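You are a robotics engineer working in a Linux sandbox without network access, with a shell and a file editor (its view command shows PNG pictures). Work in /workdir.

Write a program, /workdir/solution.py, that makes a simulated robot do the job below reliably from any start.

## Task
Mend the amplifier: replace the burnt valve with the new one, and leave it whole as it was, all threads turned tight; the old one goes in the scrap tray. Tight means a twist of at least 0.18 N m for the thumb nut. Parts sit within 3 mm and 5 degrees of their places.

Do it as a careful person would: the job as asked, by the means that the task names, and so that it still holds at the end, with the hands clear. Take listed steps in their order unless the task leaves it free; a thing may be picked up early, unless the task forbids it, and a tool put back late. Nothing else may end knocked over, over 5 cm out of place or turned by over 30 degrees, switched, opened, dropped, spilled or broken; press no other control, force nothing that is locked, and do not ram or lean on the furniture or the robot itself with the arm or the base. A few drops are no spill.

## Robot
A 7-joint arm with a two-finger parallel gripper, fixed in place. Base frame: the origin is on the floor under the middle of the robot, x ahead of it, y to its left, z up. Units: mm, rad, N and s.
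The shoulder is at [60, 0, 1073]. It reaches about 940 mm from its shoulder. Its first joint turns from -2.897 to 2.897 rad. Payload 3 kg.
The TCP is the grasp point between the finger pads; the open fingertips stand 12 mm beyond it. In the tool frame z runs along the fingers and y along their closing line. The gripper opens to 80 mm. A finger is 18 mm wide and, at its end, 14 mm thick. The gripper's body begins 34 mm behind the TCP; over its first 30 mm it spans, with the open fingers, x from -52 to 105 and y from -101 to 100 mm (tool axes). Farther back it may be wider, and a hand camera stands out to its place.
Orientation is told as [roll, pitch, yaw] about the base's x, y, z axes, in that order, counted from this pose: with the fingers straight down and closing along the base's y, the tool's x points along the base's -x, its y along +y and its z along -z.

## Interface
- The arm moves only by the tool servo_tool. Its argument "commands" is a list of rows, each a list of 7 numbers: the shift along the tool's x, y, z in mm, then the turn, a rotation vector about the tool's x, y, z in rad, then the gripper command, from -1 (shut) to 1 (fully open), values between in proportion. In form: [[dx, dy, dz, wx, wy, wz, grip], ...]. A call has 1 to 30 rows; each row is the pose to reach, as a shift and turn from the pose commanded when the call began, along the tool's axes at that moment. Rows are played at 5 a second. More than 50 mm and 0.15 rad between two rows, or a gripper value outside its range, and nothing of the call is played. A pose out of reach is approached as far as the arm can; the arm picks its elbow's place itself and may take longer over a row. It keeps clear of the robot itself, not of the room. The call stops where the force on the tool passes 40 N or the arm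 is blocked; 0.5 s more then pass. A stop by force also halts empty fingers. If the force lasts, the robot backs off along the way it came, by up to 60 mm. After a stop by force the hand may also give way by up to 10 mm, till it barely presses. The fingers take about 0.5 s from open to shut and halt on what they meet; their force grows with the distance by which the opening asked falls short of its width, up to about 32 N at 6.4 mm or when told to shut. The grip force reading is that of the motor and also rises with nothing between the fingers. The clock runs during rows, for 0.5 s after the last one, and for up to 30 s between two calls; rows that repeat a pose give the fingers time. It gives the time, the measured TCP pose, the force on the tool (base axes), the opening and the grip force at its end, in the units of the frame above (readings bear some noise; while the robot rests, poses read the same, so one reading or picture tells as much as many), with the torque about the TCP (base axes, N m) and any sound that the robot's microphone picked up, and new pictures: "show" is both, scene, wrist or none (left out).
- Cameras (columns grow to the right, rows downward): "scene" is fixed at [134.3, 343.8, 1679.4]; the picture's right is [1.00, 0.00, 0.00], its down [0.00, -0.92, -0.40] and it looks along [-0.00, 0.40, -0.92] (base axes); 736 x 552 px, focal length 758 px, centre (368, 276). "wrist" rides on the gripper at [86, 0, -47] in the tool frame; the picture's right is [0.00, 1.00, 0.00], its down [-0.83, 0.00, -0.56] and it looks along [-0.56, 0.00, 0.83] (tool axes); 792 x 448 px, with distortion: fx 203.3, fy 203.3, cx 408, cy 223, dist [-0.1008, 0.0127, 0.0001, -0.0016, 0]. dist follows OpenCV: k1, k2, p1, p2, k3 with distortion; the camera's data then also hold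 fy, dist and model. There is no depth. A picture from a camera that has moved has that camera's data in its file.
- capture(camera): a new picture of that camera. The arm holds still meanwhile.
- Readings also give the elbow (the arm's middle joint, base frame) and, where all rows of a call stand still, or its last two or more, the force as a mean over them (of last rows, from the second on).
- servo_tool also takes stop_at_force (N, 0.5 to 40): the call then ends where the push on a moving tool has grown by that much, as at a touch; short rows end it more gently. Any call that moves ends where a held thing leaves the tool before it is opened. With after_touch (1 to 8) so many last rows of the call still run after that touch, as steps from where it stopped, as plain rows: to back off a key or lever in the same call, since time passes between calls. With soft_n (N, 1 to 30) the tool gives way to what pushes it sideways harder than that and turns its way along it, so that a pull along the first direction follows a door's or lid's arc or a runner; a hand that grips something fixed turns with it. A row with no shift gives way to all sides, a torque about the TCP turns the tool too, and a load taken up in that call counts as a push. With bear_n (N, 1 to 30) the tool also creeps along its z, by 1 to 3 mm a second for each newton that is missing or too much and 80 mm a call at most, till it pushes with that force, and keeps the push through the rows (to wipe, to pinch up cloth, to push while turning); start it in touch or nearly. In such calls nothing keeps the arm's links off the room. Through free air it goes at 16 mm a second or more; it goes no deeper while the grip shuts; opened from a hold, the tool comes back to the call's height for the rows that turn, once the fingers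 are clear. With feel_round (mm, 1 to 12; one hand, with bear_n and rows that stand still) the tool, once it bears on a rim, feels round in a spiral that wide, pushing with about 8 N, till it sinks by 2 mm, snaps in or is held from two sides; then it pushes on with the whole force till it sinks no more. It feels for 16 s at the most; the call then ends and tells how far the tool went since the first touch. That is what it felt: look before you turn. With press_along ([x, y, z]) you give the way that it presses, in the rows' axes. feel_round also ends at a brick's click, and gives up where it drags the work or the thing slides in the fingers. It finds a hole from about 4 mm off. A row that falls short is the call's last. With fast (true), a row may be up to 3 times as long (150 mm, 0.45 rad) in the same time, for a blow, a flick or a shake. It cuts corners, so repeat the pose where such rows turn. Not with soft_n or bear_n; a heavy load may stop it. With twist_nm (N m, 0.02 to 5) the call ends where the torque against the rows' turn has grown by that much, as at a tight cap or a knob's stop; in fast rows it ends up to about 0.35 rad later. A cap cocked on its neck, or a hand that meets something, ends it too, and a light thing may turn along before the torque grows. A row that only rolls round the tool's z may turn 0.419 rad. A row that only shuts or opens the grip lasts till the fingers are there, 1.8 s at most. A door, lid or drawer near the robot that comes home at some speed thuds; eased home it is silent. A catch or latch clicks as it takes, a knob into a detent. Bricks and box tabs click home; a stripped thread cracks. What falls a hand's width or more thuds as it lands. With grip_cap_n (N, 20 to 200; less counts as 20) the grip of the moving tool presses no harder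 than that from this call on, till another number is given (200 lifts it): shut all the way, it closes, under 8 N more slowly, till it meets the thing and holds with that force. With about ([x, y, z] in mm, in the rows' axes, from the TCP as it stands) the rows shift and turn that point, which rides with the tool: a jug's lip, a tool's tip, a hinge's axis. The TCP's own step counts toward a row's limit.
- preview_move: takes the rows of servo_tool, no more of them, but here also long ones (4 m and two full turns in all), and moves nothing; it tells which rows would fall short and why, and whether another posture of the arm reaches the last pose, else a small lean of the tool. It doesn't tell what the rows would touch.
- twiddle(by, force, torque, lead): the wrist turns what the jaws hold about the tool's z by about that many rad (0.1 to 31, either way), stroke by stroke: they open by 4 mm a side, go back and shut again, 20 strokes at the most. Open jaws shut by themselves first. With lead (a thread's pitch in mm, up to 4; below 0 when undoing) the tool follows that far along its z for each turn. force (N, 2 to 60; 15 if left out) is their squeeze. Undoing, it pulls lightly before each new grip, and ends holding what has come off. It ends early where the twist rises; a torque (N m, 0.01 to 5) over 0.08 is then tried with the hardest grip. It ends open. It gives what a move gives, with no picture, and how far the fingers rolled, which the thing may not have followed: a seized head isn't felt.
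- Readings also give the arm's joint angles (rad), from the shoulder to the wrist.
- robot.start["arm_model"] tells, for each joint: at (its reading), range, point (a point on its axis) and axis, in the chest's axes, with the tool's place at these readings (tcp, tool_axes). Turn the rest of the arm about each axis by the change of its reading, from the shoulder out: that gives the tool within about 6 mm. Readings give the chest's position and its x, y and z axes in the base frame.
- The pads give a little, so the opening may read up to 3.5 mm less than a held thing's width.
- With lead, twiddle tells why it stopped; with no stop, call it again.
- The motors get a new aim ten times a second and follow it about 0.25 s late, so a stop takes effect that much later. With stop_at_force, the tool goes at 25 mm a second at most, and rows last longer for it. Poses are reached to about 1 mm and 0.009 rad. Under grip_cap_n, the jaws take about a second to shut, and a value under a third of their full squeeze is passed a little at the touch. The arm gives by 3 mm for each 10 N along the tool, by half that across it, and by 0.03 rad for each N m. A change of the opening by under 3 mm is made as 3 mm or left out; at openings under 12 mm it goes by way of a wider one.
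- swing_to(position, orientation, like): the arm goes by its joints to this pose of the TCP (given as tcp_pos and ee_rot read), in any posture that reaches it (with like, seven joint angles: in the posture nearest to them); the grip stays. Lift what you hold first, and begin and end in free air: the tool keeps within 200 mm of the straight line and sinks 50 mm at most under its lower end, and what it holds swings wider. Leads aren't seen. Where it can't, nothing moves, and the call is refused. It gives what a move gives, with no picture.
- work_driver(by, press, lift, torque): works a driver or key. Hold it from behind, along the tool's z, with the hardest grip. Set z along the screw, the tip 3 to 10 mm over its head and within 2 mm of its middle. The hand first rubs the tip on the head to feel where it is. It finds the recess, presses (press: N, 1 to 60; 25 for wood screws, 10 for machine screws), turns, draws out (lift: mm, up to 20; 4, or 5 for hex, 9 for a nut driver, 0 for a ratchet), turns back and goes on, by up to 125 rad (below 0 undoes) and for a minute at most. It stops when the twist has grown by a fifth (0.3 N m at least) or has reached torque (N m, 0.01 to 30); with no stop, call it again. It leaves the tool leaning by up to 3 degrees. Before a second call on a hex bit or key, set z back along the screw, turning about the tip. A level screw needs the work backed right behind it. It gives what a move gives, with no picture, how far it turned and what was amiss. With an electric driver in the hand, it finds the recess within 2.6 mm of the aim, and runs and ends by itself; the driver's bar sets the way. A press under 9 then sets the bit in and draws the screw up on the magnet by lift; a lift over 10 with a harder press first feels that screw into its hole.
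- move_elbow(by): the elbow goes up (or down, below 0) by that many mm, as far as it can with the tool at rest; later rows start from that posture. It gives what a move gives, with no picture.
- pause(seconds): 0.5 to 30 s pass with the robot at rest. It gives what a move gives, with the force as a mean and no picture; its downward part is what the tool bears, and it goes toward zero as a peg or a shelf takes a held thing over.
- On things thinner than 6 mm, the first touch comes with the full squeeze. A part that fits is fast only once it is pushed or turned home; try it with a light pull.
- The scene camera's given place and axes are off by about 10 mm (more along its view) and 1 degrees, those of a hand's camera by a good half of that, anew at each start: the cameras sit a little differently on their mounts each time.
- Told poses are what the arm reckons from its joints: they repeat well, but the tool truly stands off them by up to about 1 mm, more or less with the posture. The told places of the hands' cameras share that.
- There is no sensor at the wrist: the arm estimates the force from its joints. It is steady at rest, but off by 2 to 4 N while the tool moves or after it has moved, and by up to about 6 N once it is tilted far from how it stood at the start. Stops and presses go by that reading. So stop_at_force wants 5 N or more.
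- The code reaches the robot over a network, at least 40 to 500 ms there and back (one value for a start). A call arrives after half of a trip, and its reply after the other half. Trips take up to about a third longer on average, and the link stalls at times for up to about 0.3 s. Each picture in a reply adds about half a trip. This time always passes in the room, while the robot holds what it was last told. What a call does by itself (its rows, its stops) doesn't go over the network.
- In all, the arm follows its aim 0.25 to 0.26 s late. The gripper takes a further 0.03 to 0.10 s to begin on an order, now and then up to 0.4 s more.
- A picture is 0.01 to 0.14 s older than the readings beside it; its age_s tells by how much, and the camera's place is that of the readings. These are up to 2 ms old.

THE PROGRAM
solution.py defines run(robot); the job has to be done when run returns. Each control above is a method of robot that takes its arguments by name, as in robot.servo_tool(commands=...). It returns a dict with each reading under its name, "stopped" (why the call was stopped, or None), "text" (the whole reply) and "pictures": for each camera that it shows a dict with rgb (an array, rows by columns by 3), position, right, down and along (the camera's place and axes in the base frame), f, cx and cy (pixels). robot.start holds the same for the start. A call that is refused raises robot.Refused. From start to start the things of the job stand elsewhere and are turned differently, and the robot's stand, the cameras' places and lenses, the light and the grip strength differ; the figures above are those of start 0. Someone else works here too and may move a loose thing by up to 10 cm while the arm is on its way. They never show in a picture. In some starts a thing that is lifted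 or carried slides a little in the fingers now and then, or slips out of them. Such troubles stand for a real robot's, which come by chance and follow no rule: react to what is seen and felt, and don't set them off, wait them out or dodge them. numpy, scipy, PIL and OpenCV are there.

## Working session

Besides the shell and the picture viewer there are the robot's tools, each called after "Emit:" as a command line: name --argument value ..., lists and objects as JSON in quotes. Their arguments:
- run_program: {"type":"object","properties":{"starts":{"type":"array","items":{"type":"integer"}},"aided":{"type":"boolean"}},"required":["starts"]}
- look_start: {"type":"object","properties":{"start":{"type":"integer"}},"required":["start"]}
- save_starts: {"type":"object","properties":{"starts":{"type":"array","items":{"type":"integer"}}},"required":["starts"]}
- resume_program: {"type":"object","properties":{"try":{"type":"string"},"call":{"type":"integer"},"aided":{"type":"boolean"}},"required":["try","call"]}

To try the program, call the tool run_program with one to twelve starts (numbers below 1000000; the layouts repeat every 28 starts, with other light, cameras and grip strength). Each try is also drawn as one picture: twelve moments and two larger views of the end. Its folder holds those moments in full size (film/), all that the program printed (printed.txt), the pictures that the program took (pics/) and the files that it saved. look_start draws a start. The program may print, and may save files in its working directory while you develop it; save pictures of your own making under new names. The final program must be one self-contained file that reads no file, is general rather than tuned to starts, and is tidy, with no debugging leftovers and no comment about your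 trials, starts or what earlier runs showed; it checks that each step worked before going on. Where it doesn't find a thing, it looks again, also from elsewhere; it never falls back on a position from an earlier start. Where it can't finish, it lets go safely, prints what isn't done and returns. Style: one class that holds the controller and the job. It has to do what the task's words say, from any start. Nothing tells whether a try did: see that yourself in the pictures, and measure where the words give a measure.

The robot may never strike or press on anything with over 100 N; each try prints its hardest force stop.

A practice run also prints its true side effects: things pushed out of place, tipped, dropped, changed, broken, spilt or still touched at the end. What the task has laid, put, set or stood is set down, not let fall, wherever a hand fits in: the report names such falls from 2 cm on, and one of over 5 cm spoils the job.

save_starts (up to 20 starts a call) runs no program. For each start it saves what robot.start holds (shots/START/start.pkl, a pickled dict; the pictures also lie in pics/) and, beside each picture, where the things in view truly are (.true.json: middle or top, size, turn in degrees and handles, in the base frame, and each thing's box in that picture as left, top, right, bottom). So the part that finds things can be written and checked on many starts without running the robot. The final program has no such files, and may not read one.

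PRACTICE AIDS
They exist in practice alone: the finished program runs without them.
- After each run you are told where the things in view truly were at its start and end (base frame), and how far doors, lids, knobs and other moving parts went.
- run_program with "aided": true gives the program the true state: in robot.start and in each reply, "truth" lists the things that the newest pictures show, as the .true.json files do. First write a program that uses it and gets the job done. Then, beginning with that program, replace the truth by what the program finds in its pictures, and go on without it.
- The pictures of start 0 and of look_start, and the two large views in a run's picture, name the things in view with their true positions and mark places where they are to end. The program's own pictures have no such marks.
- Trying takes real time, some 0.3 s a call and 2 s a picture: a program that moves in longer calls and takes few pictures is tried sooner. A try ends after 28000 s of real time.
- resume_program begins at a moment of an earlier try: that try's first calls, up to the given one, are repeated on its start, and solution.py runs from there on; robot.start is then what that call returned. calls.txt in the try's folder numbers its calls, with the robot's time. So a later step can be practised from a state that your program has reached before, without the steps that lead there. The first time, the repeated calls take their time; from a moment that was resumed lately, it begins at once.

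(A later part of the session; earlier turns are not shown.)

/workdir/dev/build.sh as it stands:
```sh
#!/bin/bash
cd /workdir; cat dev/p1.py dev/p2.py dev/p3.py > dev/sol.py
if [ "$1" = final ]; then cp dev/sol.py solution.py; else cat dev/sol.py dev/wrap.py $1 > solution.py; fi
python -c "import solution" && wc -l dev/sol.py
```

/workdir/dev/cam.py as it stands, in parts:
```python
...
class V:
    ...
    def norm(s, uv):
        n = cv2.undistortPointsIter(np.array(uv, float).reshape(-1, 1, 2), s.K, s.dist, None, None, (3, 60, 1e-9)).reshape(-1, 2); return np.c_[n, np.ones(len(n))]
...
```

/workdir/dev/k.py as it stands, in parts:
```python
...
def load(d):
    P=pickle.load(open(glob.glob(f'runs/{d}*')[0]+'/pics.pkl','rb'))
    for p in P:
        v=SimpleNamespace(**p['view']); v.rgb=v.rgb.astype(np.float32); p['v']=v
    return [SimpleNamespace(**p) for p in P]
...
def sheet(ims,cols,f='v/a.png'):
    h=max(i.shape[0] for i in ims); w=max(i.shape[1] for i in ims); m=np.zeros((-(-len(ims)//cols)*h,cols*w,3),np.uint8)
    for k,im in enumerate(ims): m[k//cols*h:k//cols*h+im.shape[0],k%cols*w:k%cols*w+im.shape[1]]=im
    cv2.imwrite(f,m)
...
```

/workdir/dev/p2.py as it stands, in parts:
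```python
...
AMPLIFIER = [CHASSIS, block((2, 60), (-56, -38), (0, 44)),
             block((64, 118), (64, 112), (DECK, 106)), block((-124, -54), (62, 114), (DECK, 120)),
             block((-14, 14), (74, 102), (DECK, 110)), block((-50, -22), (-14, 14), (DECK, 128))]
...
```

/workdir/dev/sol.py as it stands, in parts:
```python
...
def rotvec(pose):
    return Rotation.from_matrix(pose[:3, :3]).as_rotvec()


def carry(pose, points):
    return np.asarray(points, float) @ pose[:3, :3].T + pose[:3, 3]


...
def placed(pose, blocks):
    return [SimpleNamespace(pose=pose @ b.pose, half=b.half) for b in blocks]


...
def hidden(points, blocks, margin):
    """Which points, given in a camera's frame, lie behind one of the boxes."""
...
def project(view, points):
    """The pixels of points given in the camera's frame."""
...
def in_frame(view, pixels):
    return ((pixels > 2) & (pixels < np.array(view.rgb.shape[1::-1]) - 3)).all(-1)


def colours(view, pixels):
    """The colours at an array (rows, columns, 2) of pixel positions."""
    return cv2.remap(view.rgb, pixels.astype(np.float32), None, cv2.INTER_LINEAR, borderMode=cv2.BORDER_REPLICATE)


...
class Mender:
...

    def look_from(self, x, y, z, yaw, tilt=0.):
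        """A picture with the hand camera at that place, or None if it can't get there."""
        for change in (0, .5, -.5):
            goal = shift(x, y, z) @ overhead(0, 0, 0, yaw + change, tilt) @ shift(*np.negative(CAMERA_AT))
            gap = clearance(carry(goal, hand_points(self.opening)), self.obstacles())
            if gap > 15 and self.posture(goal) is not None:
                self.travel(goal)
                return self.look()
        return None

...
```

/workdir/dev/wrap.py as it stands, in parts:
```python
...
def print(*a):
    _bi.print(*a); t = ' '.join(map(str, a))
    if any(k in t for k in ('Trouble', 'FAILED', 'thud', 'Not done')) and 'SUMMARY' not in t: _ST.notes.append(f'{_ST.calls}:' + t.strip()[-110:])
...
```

```bash
cd /workdir; cat dev/k.py dev/snap.py dev/resume.py; for s in 99 106 103 101 104 105 100; do echo "=== $s"; grep -n -A22 "DROP burnt" runs/069_start$s/printed.txt | cut -c1-200; done
```

```text
import sys,pickle,glob,time; sys.path.insert(0,'dev')
from sol import *
def load(d):
    P=pickle.load(open(glob.glob(f'runs/{d}*')[0]+'/pics.pkl','rb'))
    for p in P:
        v=SimpleNamespace(**p['view']); v.rgb=v.rgb.astype(np.float32); p['v']=v
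    return [SimpleNamespace(**p) for p in P]
def recal(P):
    "re-express early views with the final calibration"
    M,A=P[-1].mount,P[-1].frame
    for p in P:
        if p.v.hand: p.v.eye=inv(p.v.told@M)@A
        p.tool=inv(A)@p.frame@p.tool
def draw(view,pose,faces,sc=3,blockers=(),pad=25,gam=.7,size=None):
    ps=[]
    for s,t in faces:
        P,px,n,f=outline(view,pose,s,blockers); ps.append(px[f])
    a=np.vstack(ps+[project(view,pose[None,:3,3]).clip(5,440)]); x0,y0=np.maximum(a.min(0)-pad,0).astype(int); x1,y1=(a.max(0)+pad).astype(int)
    im=(255*(view.rgb[y0:y1,x0:x1,::-1]/255)**gam).astype(np.uint8)
    if size: sc=size/max(im.shape[:2])
    im=cv2.resize(im,None,fx=sc,fy=sc,interpolation=cv2.INTER_CUBIC)
    for p in a: cv2.circle(im,tuple(np.round((p-[x0,y0]+.5)*sc-.5).astype(int).tolist()),1,(0,255,0),-1)
    return im
def sheet(ims,cols,f='v/a.png'):
    h=max(i.shape[0] for i in ims); w=max(i.shape[1] for i in ims); m=np.zeros((-(-len(ims)//cols)*h,cols*w,3),np.uint8)
    for k,im in enumerate(ims): m[k//cols*h:k//cols*h+im.shape[0],k%cols*w:k%cols*w+im.shape[1]]=im
    cv2.imwrite(f,m)
np.set_printoptions(precision=2,suppress=True,linewidth=160)
from k import *
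def snap(run,call):
    S=pickle.load(open(glob.glob(f'runs/{run}*')[0]+'/snaps.pkl','rb')); st=pickle.loads(S[max(c for c in S if c<=call)])
    m=Mender.__new__(Mender); vars(m).update(st); return m
"usage: resume.py RUN SNAPCALL file  -> solution.py that restores the snapshot and runs go(m) from file"
import sys,pickle,glob,base64,subprocess
d=glob.glob(f'runs/{sys.argv[1]}*')[0]; S=pickle.load(open(d+'/snaps.pkl','rb')); n=int(sys.argv[2])
print(sorted(S)); k=max(c for c in S if c<=n)
extra=f'''
import base64 as _b
_SNAP={base64.b64encode(S[k])!r}
{open(sys.argv[3]).read()}
def run(robot):
    st=_pk.loads(_b.b64decode(_SNAP)); t0=_time.process_time()
    class R:
        start=dict(robot.start,arm_model=st['arm'],**{{'chest position':st['chest'][:3,3],'chest axes':st['chest'][:3,:3].T}}); Refused=robot.Refused
        def __getattr__(s,n): return getattr(robot,n)
    m=Mender(R()); vars(m).update(st); _ST.calls={n}
    try: go(m)
    except Exception: print('FAILED', _tb.format_exc())
    print('END calls', _ST.calls, 'time', m.reply['time']); m.finish()
'''
open('/tmp/extra.py','w').write(extra); subprocess.run(['dev/build.sh','/tmp/extra.py'])
=== 99
45:   DROP burnt valve load at [36.9,-1.4,146.5] axis [-0.0,0.0,1.0]
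46-   ! 112 servo_tool None ['heard: thud'] [163.4, 551.5, 952.1] 32.5
47-Trouble: the burnt valve slipped out of the fingers.
48-113 t413 > recover []
49-115 t417 > survey []
50-   121 spot cage [375.1,-94.1,-0.4] err [0.4,0.1,0.1] tilt 0 vs 0.0
51-   121 spot tray [255.8,47.1,0.2] err [0.3,0.4,0.7] tilt None vs 0.0
52-   121 spot holder [219.8,-98.3,-0.1] err [-0.7,-0.1,0.4] tilt 0 vs 0.0
53-   121 spot new valve [-92.8,-105.6,16.8] err [-0.8,-0.3,0.7] tilt 92 vs 92.0
54-   121 spot burnt valve [37.5,-1.1,0.0] err [1.9,-55.8,-27.0] tilt 92 vs 0.4
55-   121 spot nut [89.6,-136.1,3.6] err [-1.6,-0.9,2.4] tilt 0 vs 37.2
56-121 t426 > take_valve []
57-121 t426 > locate ['burnt valve']
58-   121 spot burnt valve None
59-   125 spot burnt valve [36.1,-0.7,0.0] err [0.6,-55.3,-27.0] tilt 92 vs 0.4
60-   125 spot burnt valve None
61-   127 spot burnt valve [36.9,-1.0,0.0] err [1.3,-55.7,-27.0] tilt 92 vs 0.4
62-   127 spot burnt valve None
63-   129 spot burnt valve [37.2,-1.2,0.0] err [1.5,-55.9,-27.0] tilt 92 vs 0.4
64-   129 spot burnt valve None
65-   132 spot burnt valve [33.6,-3.7,0.0] err [-2.0,-58.4,-27.0] tilt 92 vs 0.4
66-   132 spot burnt valve None
67-   135 spot burnt valve None
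--
303:SUMMARY ['DROP burnt valve [37.0,-1.0,146.0]', "112:! 112 servo_tool None ['heard: thud'] [163.4, 551.5, 952.1] 32.5", '113:Trouble: the burnt valve slipped out of the fingers.', '137:Trouble: the
=== 106
45:   DROP burnt valve load at [75.8,41.8,181.8] axis [-0.3,-0.5,0.8]
46-   ! 106 servo_tool None ['heard: thud'] [514.2, 204.4, 974.9] 32.8
47-Trouble: the burnt valve slipped out of the fingers.
48-107 t398 > recover []
49-109 t402 > survey []
50-   114 spot cage [-85.8,-134.8,-0.1] err [-0.8,0.3,0.9] tilt 0 vs 0.0
51-   114 spot tray [256.3,47.5,0.0] err [0.9,1.3,1.0] tilt None vs 0.0
52-   114 spot holder [290.7,-85.2,-0.3] err [0.6,0.7,0.7] tilt 0 vs 0.0
53-   114 spot new valve [231.3,-108.0,16.5] err [0.3,0.7,0.9] tilt 92 vs 92.0
54-   114 spot burnt valve [68.5,32.2,-0.0] err [32.4,-23.1,-35.5] tilt 92 vs 36.7
55-   114 spot nut [89.3,-135.5,3.5] err [-0.9,0.8,2.9] tilt 0 vs 37.2
56-114 t409 > take_valve []
57-114 t409 > locate ['burnt valve']
58-   114 spot burnt valve None
59-   118 spot burnt valve [55.9,40.0,-0.0] err [27.0,-19.8,-35.5] tilt 92 vs 36.7
60-   118 spot burnt valve None
61-   120 spot burnt valve None
62-   122 spot burnt valve None
63-   125 spot burnt valve [237.5,-151.8,16.9] err [225.7,-141.5,-56.7] tilt 92 vs 92.0
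64-   129 spot burnt valve None
65-   131 spot burnt valve None
66-   133 spot burnt valve None
67-Trouble: the burnt valve was not found.
--
296:SUMMARY ['DROP burnt valve [76.0,42.0,182.0]', "106:! 106 servo_tool None ['heard: thud'] [514.2, 204.4, 974.9] 32.8", '107:Trouble: the burnt valve slipped out of the fingers.', '133:Trouble: the
=== 103
51:   DROP burnt valve load at [76.3,-0.9,171.0] axis [0.1,0.1,1.0]
52-   ! 106 servo_tool None ['heard: thud'] [199.5, 596.4, 975.7] 32.9
53-Trouble: the burnt valve slipped out of the fingers.
54-107 t382 > recover []
55-109 t385 > survey []
56-   114 spot cage [-125.9,-114.3,-0.5] err [-1.3,0.2,-0.5] tilt 0 vs 0.0
57-   114 spot tray [255.4,46.3,0.3] err [0.1,-0.8,0.3] tilt None vs 0.0
58-   114 spot holder [287.6,-103.0,0.4] err [-0.1,-0.1,0.4] tilt 0 vs 0.0
59-   114 spot new valve [324.8,-67.5,16.8] err [-1.1,-0.2,0.2] tilt 92 vs 92.0
60-   114 spot burnt valve None
61-   114 spot nut [63.3,-119.0,3.5] err [-1.7,-0.2,1.8] tilt 0 vs 37.2
62-114 t392 > search []
63-114 t392 > locate ['burnt valve']
64-   114 spot burnt valve None
65-   120 spot burnt valve None
66-   124 spot burnt valve None
67-   126 spot burnt valve None
68-   129 spot burnt valve None
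69-   132 spot burnt valve None
70-   134 spot burnt valve None
71-Trouble: the burnt valve was not found.
72-134 t487 > recover []
73-136 t497 > survey []
--
261:SUMMARY ['DROP nut [70.0,-121.0,171.0]', "55:! 55 servo_tool None ['heard: thud'] [102.5, 514.3, 927.8] 30.7", '56:Trouble: the nut slipped out of the fingers.', 'DROP burnt valve [76.0,-1.0,171.0
=== 101
62:   DROP burnt valve load at [45.0,-34.5,182.2] axis [-0.4,-0.5,0.8]
63-Trouble: the burnt valve slipped out of the fingers.
64-137 t544 > recover []
65-139 t547 > survey []
66-   144 spot cage [355.2,-76.3,0.3] err [-0.1,-0.8,-0.0] tilt 0 vs 0.0
67-   144 spot tray [77.3,-124.1,0.7] err [-0.9,-0.9,0.4] tilt None vs 0.0
68-   144 spot holder [219.7,-98.4,0.3] err [-0.6,-1.0,-0.0] tilt 0 vs 0.0
69-   144 spot new valve [253.2,35.8,16.9] err [0.2,-0.4,0.0] tilt 92 vs 92.0
70-   144 spot burnt valve None
71-   144 spot nut [294.3,-115.5,0.1] err [-0.9,-1.0,-0.2] tilt 0 vs 0.0
72-144 t554 > search []
73-144 t554 > locate ['burnt valve']
74-   144 spot burnt valve None
75-   150 spot burnt valve None
76-   152 spot burnt valve None
77-   154 spot burnt valve None
78-   157 spot burnt valve None
79-   160 spot burnt valve None
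80-   162 spot burnt valve None
81-Trouble: the burnt valve was not found.
82-162 t648 > recover []
83-164 t658 > survey []
84-   170 spot cage None
--
265:SUMMARY ['DROP nut [0.0,-1.0,188.0]', '56:Trouble: the nut slipped out of the fingers.', 'DROP burnt valve [45.0,-34.0,182.0]', '137:Trouble: the burnt valve slipped out of the fingers.', '162:Tro
=== 104
59:   DROP burnt valve load at [135.2,83.1,240.3] axis [0.2,-1.0,-0.1]
60-Trouble: the burnt valve slipped out of the fingers.
61-138 t448 > recover []
62-140 t451 > survey []
63-   144 spot cage [-85.2,-134.5,-0.1] err [-0.9,-0.2,0.1] tilt 0 vs 0.0
64-   144 spot tray [255.9,47.2,0.3] err [0.1,-0.1,0.5] tilt None vs 0.0
65-   144 spot holder [301.7,-143.2,0.2] err [-0.1,-0.3,0.4] tilt 0 vs 0.0
66-   144 spot new valve [223.7,-203.4,17.0] err [-0.7,-0.0,0.6] tilt 92 vs 92.0
67-   144 spot burnt valve None
68-   144 spot nut [48.4,-135.3,3.5] err [-1.8,0.2,2.1] tilt 0 vs 37.2
69-144 t456 > search []
70-144 t456 > locate ['burnt valve']
71-   148 spot burnt valve None
72-   152 spot burnt valve None
73-   154 spot burnt valve None
74-   156 spot burnt valve None
75-   159 spot burnt valve None
76-   162 spot burnt valve None
77-   164 spot burnt valve None
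78-Trouble: the burnt valve was not found.
79-164 t554 > recover []
80-166 t563 > survey []
81-   171 spot cage [-85.4,-134.6,-0.1] err [-1.1,-0.3,0.1] tilt 0 vs 0.0
--
262:SUMMARY ['DROP nut [4.0,-13.0,189.0]', '54:Trouble: the nut slipped out of the fingers.', 'DROP burnt valve [135.0,83.0,240.0]', '138:Trouble: the burnt valve slipped out of the fingers.', '164:Tr
=== 105
50:   DROP burnt valve load at [85.1,78.7,234.9] axis [-0.3,-0.9,0.3]
51-   ! 107 servo_tool None ['heard: thud'] [375.9, 650.9, 997.6] 33.0
52-Trouble: the burnt valve slipped out of the fingers.
53-108 t429 > recover []
54-110 t433 > survey []
55-   115 spot cage [-85.5,-134.5,-0.4] err [-0.6,0.2,0.2] tilt 0 vs 0.0
56-   115 spot tray [256.0,47.0,0.2] err [0.2,0.5,0.8] tilt None vs 0.0
57-   115 spot holder [254.5,-119.1,-0.1] err [0.0,-0.1,0.5] tilt 0 vs 0.0
58-   115 spot new valve [277.1,-158.8,16.9] err [-0.7,-0.3,0.9] tilt 92 vs 92.0
59-   115 spot burnt valve [215.7,149.5,17.0] err [-2.3,-6.5,1.0] tilt 92 vs 92.0
60-   115 spot nut [94.7,-135.7,0.0] err [0.0,0.3,0.6] tilt 0 vs 0.0
61-115 t440 > take_valve []
62-115 t440 > locate ['burnt valve']
63-   119 spot burnt valve [218.2,141.7,16.7] err [0.4,0.6,0.7] tilt 92 vs 92.0
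64-   119 spot cage None
65-   119 spot tray [255.2,46.4,0.7] err [-0.7,-0.0,1.3] tilt None vs 0.0
66-   119 spot holder [255.0,-120.5,-0.1] err [0.5,-1.5,0.5] tilt 0 vs 0.0
67-   119 spot new valve [289.5,-139.8,16.9] err [8.4,11.9,0.9] tilt 92 vs 92.0
68-   119 spot burnt valve None
69-   119 spot nut [94.0,-136.6,-0.0] err [-0.7,-0.6,0.6] tilt 0 vs 0.0
70-Trouble: the fingers have no room round the burnt valve.
71-119 t475 > recover []
72-121 t506 > survey []
--
260:SUMMARY ['49:Trouble: the nut slipped out of the fingers.', 'DROP burnt valve [85.0,79.0,235.0]', "107:! 107 servo_tool None ['heard: thud'] [375.9, 650.9, 997.6] 33.0", '108:Trouble: the burnt va
=== 100
44:   DROP burnt valve load at [166.9,63.8,248.5] axis [0.9,-0.5,-0.2]
45-   ! 104 servo_tool None ['heard: thud'] [313.6, 689.4, 978.5] 32.6
46-Trouble: the burnt valve slipped out of the fingers.
47-105 t396 > recover []
48-   MOVED burnt valve 106 [370. 724. 759.] -> 107 [372. 719. 759.] 111.0 92
49-107 t400 > survey []
50-   MOVED burnt valve 108 [371. 720. 759.] -> 109 [369. 726. 759.] 110.0 92
51-   MOVED burnt valve 109 [369. 726. 759.] -> 110 [371. 721. 759.] 111.0 92
52-   MOVED burnt valve 110 [371. 721. 759.] -> 111 [369. 726. 759.] 110.0 92
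53-   MOVED burnt valve 111 [369. 726. 759.] -> 112 [372. 719. 759.] 111.0 92
54-   112 spot cage [-105.0,-114.3,0.3] err [0.4,0.6,0.5] tilt 0 vs 0.0
55-   112 spot tray [256.2,47.8,0.1] err [1.7,0.5,0.3] tilt None vs 0.0
56-   112 spot holder [219.7,-97.7,0.1] err [0.0,0.1,0.3] tilt 0 vs 0.0
57-   112 spot new valve [31.4,-157.4,17.0] err [-0.4,0.1,0.6] tilt 92 vs 92.0
58-   112 spot burnt valve None
59-   112 spot nut [295.6,-134.4,-0.0] err [-0.0,0.3,0.2] tilt 0 vs 0.0
60-112 t407 > search []
61-112 t407 > locate ['burnt valve']
62-   MOVED burnt valve 112 [372. 719. 759.] -> 113 [369. 725. 759.] 110.0 92
63-   MOVED burnt valve 113 [369. 725. 759.] -> 114 [372. 719. 759.] 111.0 92
64-   MOVED burnt valve 114 [372. 719. 759.] -> 115 [368. 727. 759.] 109.0 92
65-   MOVED burnt valve 115 [368. 727. 759.] -> 116 [372. 719. 759.] 111.0 92
66-   116 spot burnt valve None
--
428:SUMMARY ['DROP burnt valve [167.0,64.0,249.0]', "104:! 104 servo_tool None ['heard: thud'] [313.6, 689.4, 978.5] 32.6", '105:Trouble: the burnt valve slipped out of the fingers.', '138:Trouble: th
```

```bash
cd /workdir; cat > /tmp/a.py <<'E'
import sys; sys.path.insert(0,'dev')
from k import *
ims=[]
for s,c0 in ((99,113),(106,107),(103,107),(101,137),(104,138),(100,105)):
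    P=[p for p in load(f'069_start{s}') if p.call>c0 and 'burnt valve' in p.truth and p.v.hand]
    n=0
    for p in P[:14]:
        t=p.truth['burnt valve']; c=carry(inv(p.frame),t.get('centre',t.get('top')))
        seen=carry(p.v.eye,[c]); px=project(p.v,seen)[0]
        if not in_frame(p.v,px) or n>=4: continue
        if n==0: print(s,p.call,c,t.get('yaw'),t.get('tilt'))
        r=int(80*203/seen[0,2])+10
        im=cv2.getRectSubPix(p.v.rgb.astype(np.uint8),(2*r,2*r),tuple(map(float,px)))[...,::-1]
        im=(255*(im/255)**.7).astype(np.uint8)
        im=cv2.resize(im,(250,250),interpolation=cv2.INTER_CUBIC); cv2.putText(im,f'{s} {p.call}',(3,14),0,.5,(0,0,255),1); ims.append(im); n+=1
    while n<4: ims.append(np.zeros((250,250,3),np.uint8)); n+=1
sheet(ims,4)
E
python /tmp/a.py
```

```text
99 119 [35.58 54.93 72.5 ] -62.0 92
106 112 [18.41 34.69 72.  ] 79.0 92
103 112 [ 77.05  -0.82 103.  ] -57.0 0
101 142 [  32.18 -152.23   35.3 ] 68.0 122
104 142 [164.64  -4.3   14.8 ] 142.0 92
100 110 [280.57  65.29  18.8 ] 111.0 92
```

View /workdir/v/a.png

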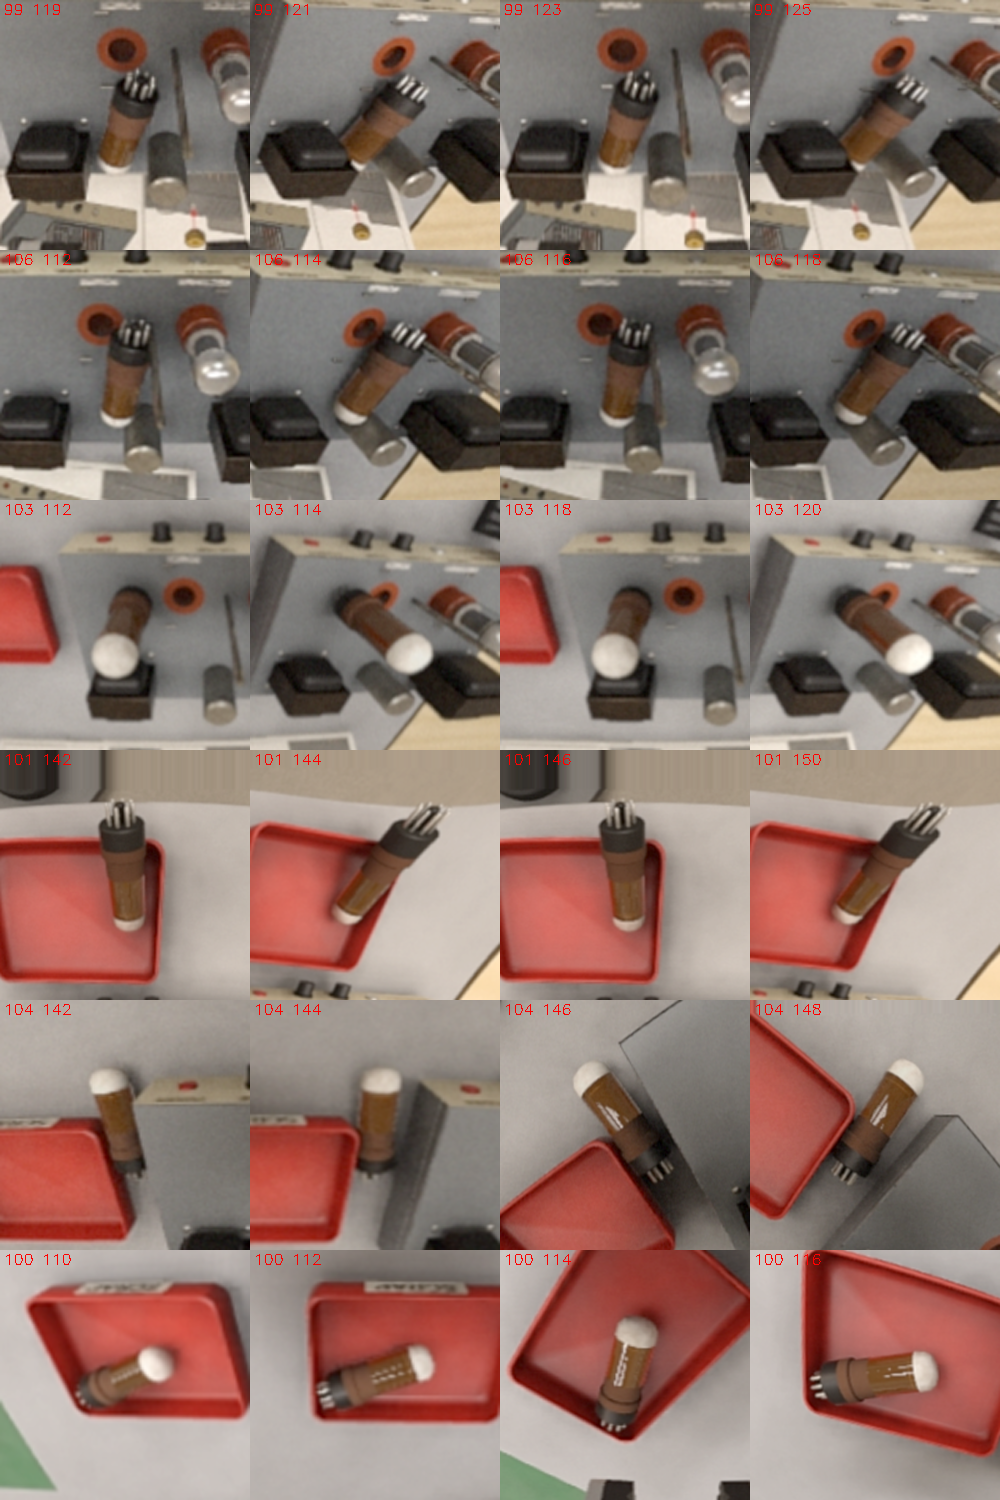

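```bash
cd /workdir; cat > /tmp/b.py <<'E'
import sys; sys.path.insert(0,'dev')
from k import *
import os
# collect views that show the burnt valve with truth
data=[]
for d in sorted(glob.glob('runs/06[59]_start*'))+sorted(glob.glob('runs/055_start*')):
    if not os.path.exists(d+'/pics.pkl'): continue
    P=pickle.load(open(d+'/pics.pkl','rb'))
    for p in P:
        t=p['truth'].get('burnt valve')
        if t and p['view']['hand'] and p['held']!='burnt valve' and 'calib' not in ' '.join(p['stack']) and 'find_amplifier' not in p['stack'] and 'valve cage' and p['call']>60:
            data.append(dict(run=d[5:],call=p['call'],view=p['view'],frame=p['frame'],t=t,where=p['where'],stack=p['stack']))
print(len(data)); print(data[0]['t'])
pickle.dump(data,open('/tmp/burnt.pkl','wb'))
import collections
print(collections.Counter((x['run'],x['t']['tilt']) for x in data))
E
python /tmp/b.py; ls -la /tmp/burnt.pkl
```

```text
1725
{'name': 'burnt valve', 'centre': [456.0, 474.0, 833.0], 'size': [32.0, 32.0, 91.0], 'yaw': -90.0, 'tilt': 0, 'foot_top_z': [787.0, 878.0], 'call': 70}
Counter({('069_start100', 92): 158, ('065_start87', 0): 133, ('069_start107', 0): 132, ('069_start106', 92): 122, ('069_start104', 92): 121, ('069_start99', 92): 118, ('069_start103', 0): 117, ('069_start101', 122): 99, ('065_start80', 92): 67, ('065_start82', 92): 64, ('069_start105', 92): 56, ('069_start102', 92): 33, ('055_start79', 92): 31, ('065_start96', 92): 25, ('069_start98', 92): 25, ('065_start97', 92): 22, ('065_start81', 92): 19, ('065_start83', 92): 19, ('065_start85', 92): 19, ('065_start86', 92): 19, ('065_start89', 92): 19, ('065_start93', 92): 19, ('055_start16', 92): 19, ('055_start56', 92): 19, ('055_start73', 92): 19, ('055_start78', 92): 19, ('065_start91', 92): 16, ('055_start74',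 92): 16, ('055_start75', 92): 16, ('055_start77', 92): 16, ('069_start101', 0): 12, ('069_start104', 0): 9, ('065_start82', 0): 7, ('069_start102', 0): 7, ('065_start80', 0): 5, ('065_start81', 0): 5, ('065_start83', 0): 5, ('065_start85', 0): 5, ('065_start86', 0): 5, ('065_start89', 0): 5, ('065_start91', 0): 5, ('065_start93', 0): 5, ('065_start96', 0): 5, ('065_start97', 0): 5, ('069_start100', 0): 5, ('069_start105', 0): 5, ('069_start106', 0): 5, ('069_start99', 0): 5, ('055_start16', 0): 5, ('055_start56', 0): 5, ('055_start73', 0): 5, ('055_start74', 0): 5, ('055_start75', 0): 5, ('055_start77', 0): 5, ('055_start79', 0): 5, ('069_start98', 0): 4, ('055_start78', 0): 4})
-rw-r--r-- 1 agent agent 1840735149 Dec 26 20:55 /tmp/burnt.pkl
```

```bash
cd /workdir; cat > /tmp/b2.py <<'E'
import sys; sys.path.insert(0,'dev')
from k import *
import collections
data=pickle.load(open('/tmp/burnt.pkl','rb'))
by=collections.defaultdict(list)
for x in data: by[x['run']].append(x)
pairs=[]
for run,L in by.items():
    seen=[];n=0
    for a,b in zip(L,L[1:]):
        if b['call']-a['call']>5 or a['stack'][-2]!='look_from' or b['stack'][-2]!='look_from': continue
        if norm(np.subtract(a['t']['centre'],b['t']['centre']))>10: continue
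        ea,eb=(inv(x['view']['eye'])[:3,3] for x in (a,b)); key=np.r_[ea,eb,b['t']['centre']]
        if norm(ea-eb)<50 or any(norm(key-k)<20 for k in seen): continue
        seen.append(key); 
        if len(seen)<=(9 if run.startswith('069') else 2): pairs.append((a,b))
print(len(pairs), collections.Counter((b['run'],b['t']['tilt']) for a,b in pairs))
pickle.dump(pairs,open('dev/burnt.pkl','wb'))
E
python /tmp/b2.py; rm /tmp/burnt.pkl; ls -la dev/burnt.pkl; grep -n "yaw" dev/t_*.py | head
```

```text
0 Counter()
-rw-r--r-- 1 agent agent 5 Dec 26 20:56 dev/burnt.pkl
```

```bash
cd /workdir; cat > /tmp/b.py <<'E'
import sys; sys.path.insert(0,'dev')
from k import *
import os,collections
pairs=[]
for d in sorted(glob.glob('runs/06[59]_start*'))+sorted(glob.glob('runs/055_start*')):
    if not os.path.exists(d+'/pics.pkl'): continue
    L=[]
    for p in pickle.load(open(d+'/pics.pkl','rb')):
        t=p['truth'].get('burnt valve')
        if t and p['view']['hand'] and p['held'] is None and 'find_amplifier' not in p['stack'] and p['call']>60 and 'look_from' in p['stack']:
            L.append(dict(run=d[5:],call=p['call'],view=p['view'],frame=p['frame'],t=t,where=p['where'],stack=p['stack']))
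    seen=[]
    for a,b in zip(L,L[1:]):
        if b['call']-a['call']>5 or norm(np.subtract(a['t']['centre'],b['t']['centre']))>10: continue
        ea,eb=(inv(x['view']['eye'])[:3,3] for x in (a,b)); key=np.r_[ea,eb,b['t']['centre']]
        if norm(ea-eb)<50 or any(norm(key-k)<20 for k in seen): continue
        seen.append(key)
        if len(seen)<=(9 if '069' in d else 2): pairs.append((a,b))
print(len(pairs), collections.Counter((b['run'],b['t']['tilt']) for a,b in pairs))
pickle.dump(pairs,open('dev/burnt.pkl','wb'))
E
python /tmp/b.py; ls -la dev/burnt.pkl
```

```text
124 Counter({('069_start103', 0): 9, ('069_start107', 0): 9, ('069_start100', 92): 8, ('069_start102', 92): 8, ('069_start106', 92): 8, ('069_start99', 92): 8, ('069_start104', 92): 6, ('069_start98', 92): 6, ('069_start101', 0): 5, ('069_start101', 122): 4, ('069_start105', 92): 4, ('069_start104', 0): 3, ('065_start87', 0): 2, ('065_start80', 0): 1, ('065_start80', 92): 1, ('065_start81', 0): 1, ('065_start81', 92): 1, ('065_start82', 0): 1, ('065_start82', 92): 1, ('065_start83', 0): 1, ('065_start83', 92): 1, ('065_start85', 0): 1, ('065_start85', 92): 1, ('065_start86', 0): 1, ('065_start86', 92): 1, ('065_start89', 0): 1, ('065_start89', 92): 1, ('065_start91', 0): 1, ('065_start91', 92): 1, ('065_start93', 0): 1, ('065_start93', 92): 1, ('065_start96', 0): 1, ('065_start96', 92): 1, ('065_start97', 0): 1, ('065_start97', 92): 1, ('069_start100', 0): 1, ('069_start102', 0): 1, ('069_start105', 0): 1, ('069_start106', 0): 1, ('069_start98', 0): 1, ('069_start99', 0): 1, ('055_start16', 0): 1, ('055_start16', 92): 1, ('055_start56', 0): 1, ('055_start56', 92): 1, ('055_start73', 0): 1, ('055_start73', 92): 1, ('055_start74', 0): 1, ('055_start74', 92): 1, ('055_start75', 0): 1, ('055_start75',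 92): 1, ('055_start77', 0): 1, ('055_start77', 92): 1, ('055_start78', 0): 1, ('055_start78', 92): 1, ('055_start79', 0): 1, ('055_start79', 92): 1})
-rw-r--r-- 1 agent agent 211339158 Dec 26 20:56 dev/burnt.pkl
```

```bash
cd /workdir; cat > dev/t_burnt0.py <<'E'
import sys; sys.path.insert(0,'dev')
from k import *
def getpairs():
    out=[]
    for a,b in pickle.load(open('dev/burnt.pkl','rb')):
        vs=[]
        for x in (a,b):
            v=SimpleNamespace(**x['view']); v.rgb=v.rgb.astype(np.float32); vs.append(v)
        t=b['t']; c=carry(inv(b['frame']),t['centre']); ti,ya=np.radians([t['tilt'],t['yaw']])
        out.append(SimpleNamespace(run=b['run'],call=b['call'],views=vs,c=c,t=t,frame=b['frame'],where=b['where'],ti=ti,ya=ya))
    return out
E
cat > /tmp/c.py <<'E'
import sys; sys.path.insert(0,'dev')
from t_burnt0 import *
Z=np.arange(2,95,4.)
rows=[]
for p in getpairs():
    if p.t['tilt']!=92 or p.run not in('069_start99','069_start104','069_start106','069_start100','069_start105'): continue
    print(p.run,p.t, np.degrees(rotvec(p.frame)[2])); 
    v=p.views[1]
    for k in range(4):
        ax=inv(p.frame)[:3,:3]@[math.sin(p.ti)*math.cos(p.ya+k*math.pi/2),math.sin(p.ti)*math.sin(p.ya+k*math.pi/2),math.cos(p.ti)]
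        px=project(v,carry(v.eye,p.c+np.outer([-25,10,40],ax)))
        print(k,colours(v,px[None])[0].round().tolist())
    rows.append(p.run)
    if len(rows)>14: break
E
python /tmp/c.py | cut -c1-200 | awk 'NR<=10 || NR>60'
```

```text
069_start100 {'name': 'burnt valve', 'centre': [372.0, 719.0, 759.0], 'size': [32.0, 32.0, 91.0], 'yaw': 111.0, 'tilt': 92, 'foot_top_z': [736.0, 783.0], 'call': 112} -0.024742107854011534
0 [[144.0, 41.0, 35.0], [84.0, 50.0, 25.0], [105.0, 14.0, 9.0]]
1 [[75.0, 51.0, 39.0], [104.0, 72.0, 50.0], [204.0, 189.0, 176.0]]
2 [[127.0, 50.0, 46.0], [75.0, 27.0, 10.0], [148.0, 42.0, 35.0]]
3 [[86.0, 47.0, 18.0], [88.0, 52.0, 36.0], [114.0, 104.0, 96.0]]
069_start100 {'name': 'burnt valve', 'centre': [372.0, 719.0, 759.0], 'size': [32.0, 32.0, 91.0], 'yaw': 111.0, 'tilt': 92, 'foot_top_z': [736.0, 783.0], 'call': 114} -0.024742107854011534
0 [[145.0, 67.0, 62.0], [76.0, 40.0, 18.0], [94.0, 12.0, 7.0]]
1 [[59.0, 31.0, 19.0], [82.0, 45.0, 17.0], [124.0, 104.0, 93.0]]
2 [[93.0, 46.0, 43.0], [91.0, 40.0, 13.0], [147.0, 71.0, 66.0]]
3 [[152.0, 125.0, 103.0], [106.0, 75.0, 54.0], [53.0, 44.0, 40.0]]
069_start104 {'name': 'burnt valve', 'centre': [499.0, 493.0, 755.0], 'size': [32.0, 32.0, 91.0], 'yaw': 142.0, 'tilt': 92, 'foot_top_z': [731.0, 780.0], 'call': 154} -44.98746998831905
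0 [[87.0, 14.0, 11.0], [60.0, 35.0, 19.0], [133.0, 114.0, 88.0]]
1 [[80.0, 49.0, 32.0], [76.0, 44.0, 18.0], [171.0, 157.0, 141.0]]
2 [[63.0, 58.0, 53.0], [75.0, 38.0, 17.0], [127.0, 22.0, 16.0]]
3 [[209.0, 198.0, 185.0], [76.0, 44.0, 22.0], [35.0, 22.0, 17.0]]
069_start104 {'name': 'burnt valve', 'centre': [499.0, 493.0, 755.0], 'size': [32.0, 32.0, 91.0], 'yaw': 142.0, 'tilt': 92, 'foot_top_z': [731.0, 780.0], 'call': 156} -44.98746998831905
0 [[37.0, 0.0, 0.0], [121.0, 96.0, 80.0], [21.0, 19.0, 16.0]]
1 [[35.0, 26.0, 21.0], [106.0, 81.0, 65.0], [179.0, 160.0, 140.0]]
2 [[15.0, 12.0, 11.0], [89.0, 30.0, 21.0], [69.0, 13.0, 10.0]]
3 [[122.0, 96.0, 79.0], [55.0, 30.0, 19.0], [100.0, 91.0, 86.0]]
069_start105 {'name': 'burnt valve', 'centre': [543.0, 666.0, 755.0], 'size': [32.0, 32.0, 91.0], 'yaw': 25.0, 'tilt': 92, 'foot_top_z': [735.0, 776.0], 'call': 115} -45.02242655866022
0 [[112.0, 102.0, 85.0], [102.0, 60.0, 35.0], [156.0, 136.0, 110.0]]
1 [[30.0, 23.0, 17.0], [80.0, 43.0, 18.0], [135.0, 105.0, 78.0]]
2 [[105.0, 84.0, 66.0], [69.0, 41.0, 24.0], [137.0, 122.0, 103.0]]
3 [[108.0, 73.0, 47.0], [86.0, 51.0, 31.0], [117.0, 104.0, 87.0]]
```

```bash
cd /workdir; python - <<'E'
import re
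s=open('dev/t_burnt0.py').read()
s=s.replace("where=b['where'],ti=ti,ya=ya))","where=b['where'],axis=inv(b['frame'])[:3,:3]@[-math.sin(ti)*math.sin(ya),math.sin(ti)*math.cos(ya),math.cos(ti)]))")
open('dev/t_burnt0.py','w').write(s)
E
cat > /tmp/c.py <<'E'
import sys; sys.path.insert(0,'dev')
from t_burnt0 import *
Z=np.arange(2,95,3.)
rows=[];oth=[]
for p in getpairs():
    for v in p.views:
        m=carry(v.eye,p.c); ax=v.eye[:3,:3]@p.axis
        n=-m+ax*(m@ax); n/=norm(n)
        pts=m+np.outer(Z-45.5,ax)+np.minimum(14,np.sqrt((144-(Z-80).clip(0)**2).clip(0))*14/12)[:,None]*n
        if hidden(pts,v.hand+placed(v.eye,AMPLIFIER),0).any() or not in_frame(v,project(v,pts)).all() or m[2]>400: continue
        c=np.log((colours(v,project(v,pts)[None])[0]+10)/(np.median(v.rgb,(0,1))+10))
        rows.append(c)
rows=np.array(rows); print(rows.shape)
f=np.stack([rows[...,1],rows[...,0]-rows[...,1],rows[...,1]-rows[...,2]],-1)
for k,z in enumerate(Z): print(z,np.median(f[:,k],0),np.percentile(f[:,k],15,0),np.percentile(f[:,k],85,0))
E
python /tmp/c.py
```

```text
(116, 31, 3)
2.0 [-0.57  0.02 -0.04] [-1.13 -0.06 -0.1 ] [-0.08  0.62  0.02]
5.0 [-0.47  0.01 -0.05] [-1.07 -0.04 -0.09] [-0.01  0.31  0.02]
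8.0 [-0.64  0.01 -0.04] [-1.26 -0.05 -0.08] [0.17 0.14 0.01]
11.0 [-0.97  0.02 -0.04] [-1.52 -0.02 -0.09] [0.16 0.1  0.01]
14.0 [-1.07  0.02 -0.04] [-1.58 -0.02 -0.1 ] [-0.56  0.12  0.02]
17.0 [-1.05  0.04 -0.02] [-1.45 -0.02 -0.1 ] [-0.78  0.21  0.05]
20.0 [-1.03  0.08 -0.  ] [-1.44 -0.01 -0.08] [-0.79  0.34  0.1 ]
23.0 [-1.    0.24  0.09] [-1.38  0.12  0.  ] [-0.71  0.35  0.19]
26.0 [-0.92  0.33  0.17] [-1.25  0.27  0.09] [-0.67  0.4   0.28]
29.0 [-0.91  0.35  0.19] [-1.21  0.3   0.13] [-0.73  0.4   0.27]
32.0 [-0.98  0.36  0.19] [-1.2   0.31  0.14] [-0.77  0.4   0.28]
35.0 [-0.89  0.35  0.19] [-1.15  0.32  0.15] [-0.7   0.39  0.27]
38.0 [-0.91  0.35  0.19] [-1.12  0.32  0.13] [-0.7   0.4   0.27]
41.0 [-0.89  0.35  0.2 ] [-1.16  0.32  0.15] [-0.7   0.39  0.28]
44.0 [-0.87  0.35  0.23] [-1.1   0.27  0.14] [-0.67  0.4   0.34]
47.0 [-0.89  0.37  0.23] [-1.14  0.19  0.1 ] [-0.47  0.42  0.57]
50.0 [-0.89  0.36  0.24] [-1.11  0.17  0.09] [-0.4   0.44  0.56]
53.0 [-0.91  0.36  0.21] [-1.16  0.18  0.07] [-0.4   0.45  0.57]
56.0 [-0.87  0.34  0.21] [-1.13  0.17  0.08] [-0.33  0.42  0.57]
59.0 [-0.85  0.34  0.21] [-1.12  0.17  0.05] [-0.36  0.42  0.54]
62.0 [-0.89  0.34  0.25] [-1.12  0.2   0.06] [-0.43  0.42  0.55]
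65.0 [-0.87  0.3   0.22] [-1.32  0.18 -0.01] [-0.46  0.43  0.57]
68.0 [-0.92  0.33  0.22] [-1.29  0.07 -0.02] [-0.46  0.44  0.59]
71.0 [-0.87  0.35  0.22] [-1.22  0.08 -0.03] [-0.43  0.44  0.59]
74.0 [-0.81  0.27  0.18] [-1.16  0.07 -0.05] [-0.19  0.42  0.48]
77.0 [ 0.01  0.02 -0.02] [-0.92 -0.01 -0.07] [0.41 0.15 0.04]
80.0 [ 0.34 -0.02 -0.04] [-0.82 -0.05 -0.08] [ 0.54  0.04 -0.  ]
83.0 [ 0.34 -0.01 -0.04] [-0.78 -0.04 -0.07] [0.52 0.04 0.  ]
86.0 [ 0.33 -0.01 -0.03] [-0.73 -0.03 -0.07] [0.47 0.07 0.01]
89.0 [ 0.19  0.02 -0.03] [-0.71 -0.03 -0.08] [ 0.36  0.19 -0.  ]
92.0 [-0.28  0.08 -0.02] [-0.92 -0.04 -0.08] [0.36 0.69 0.04]
```

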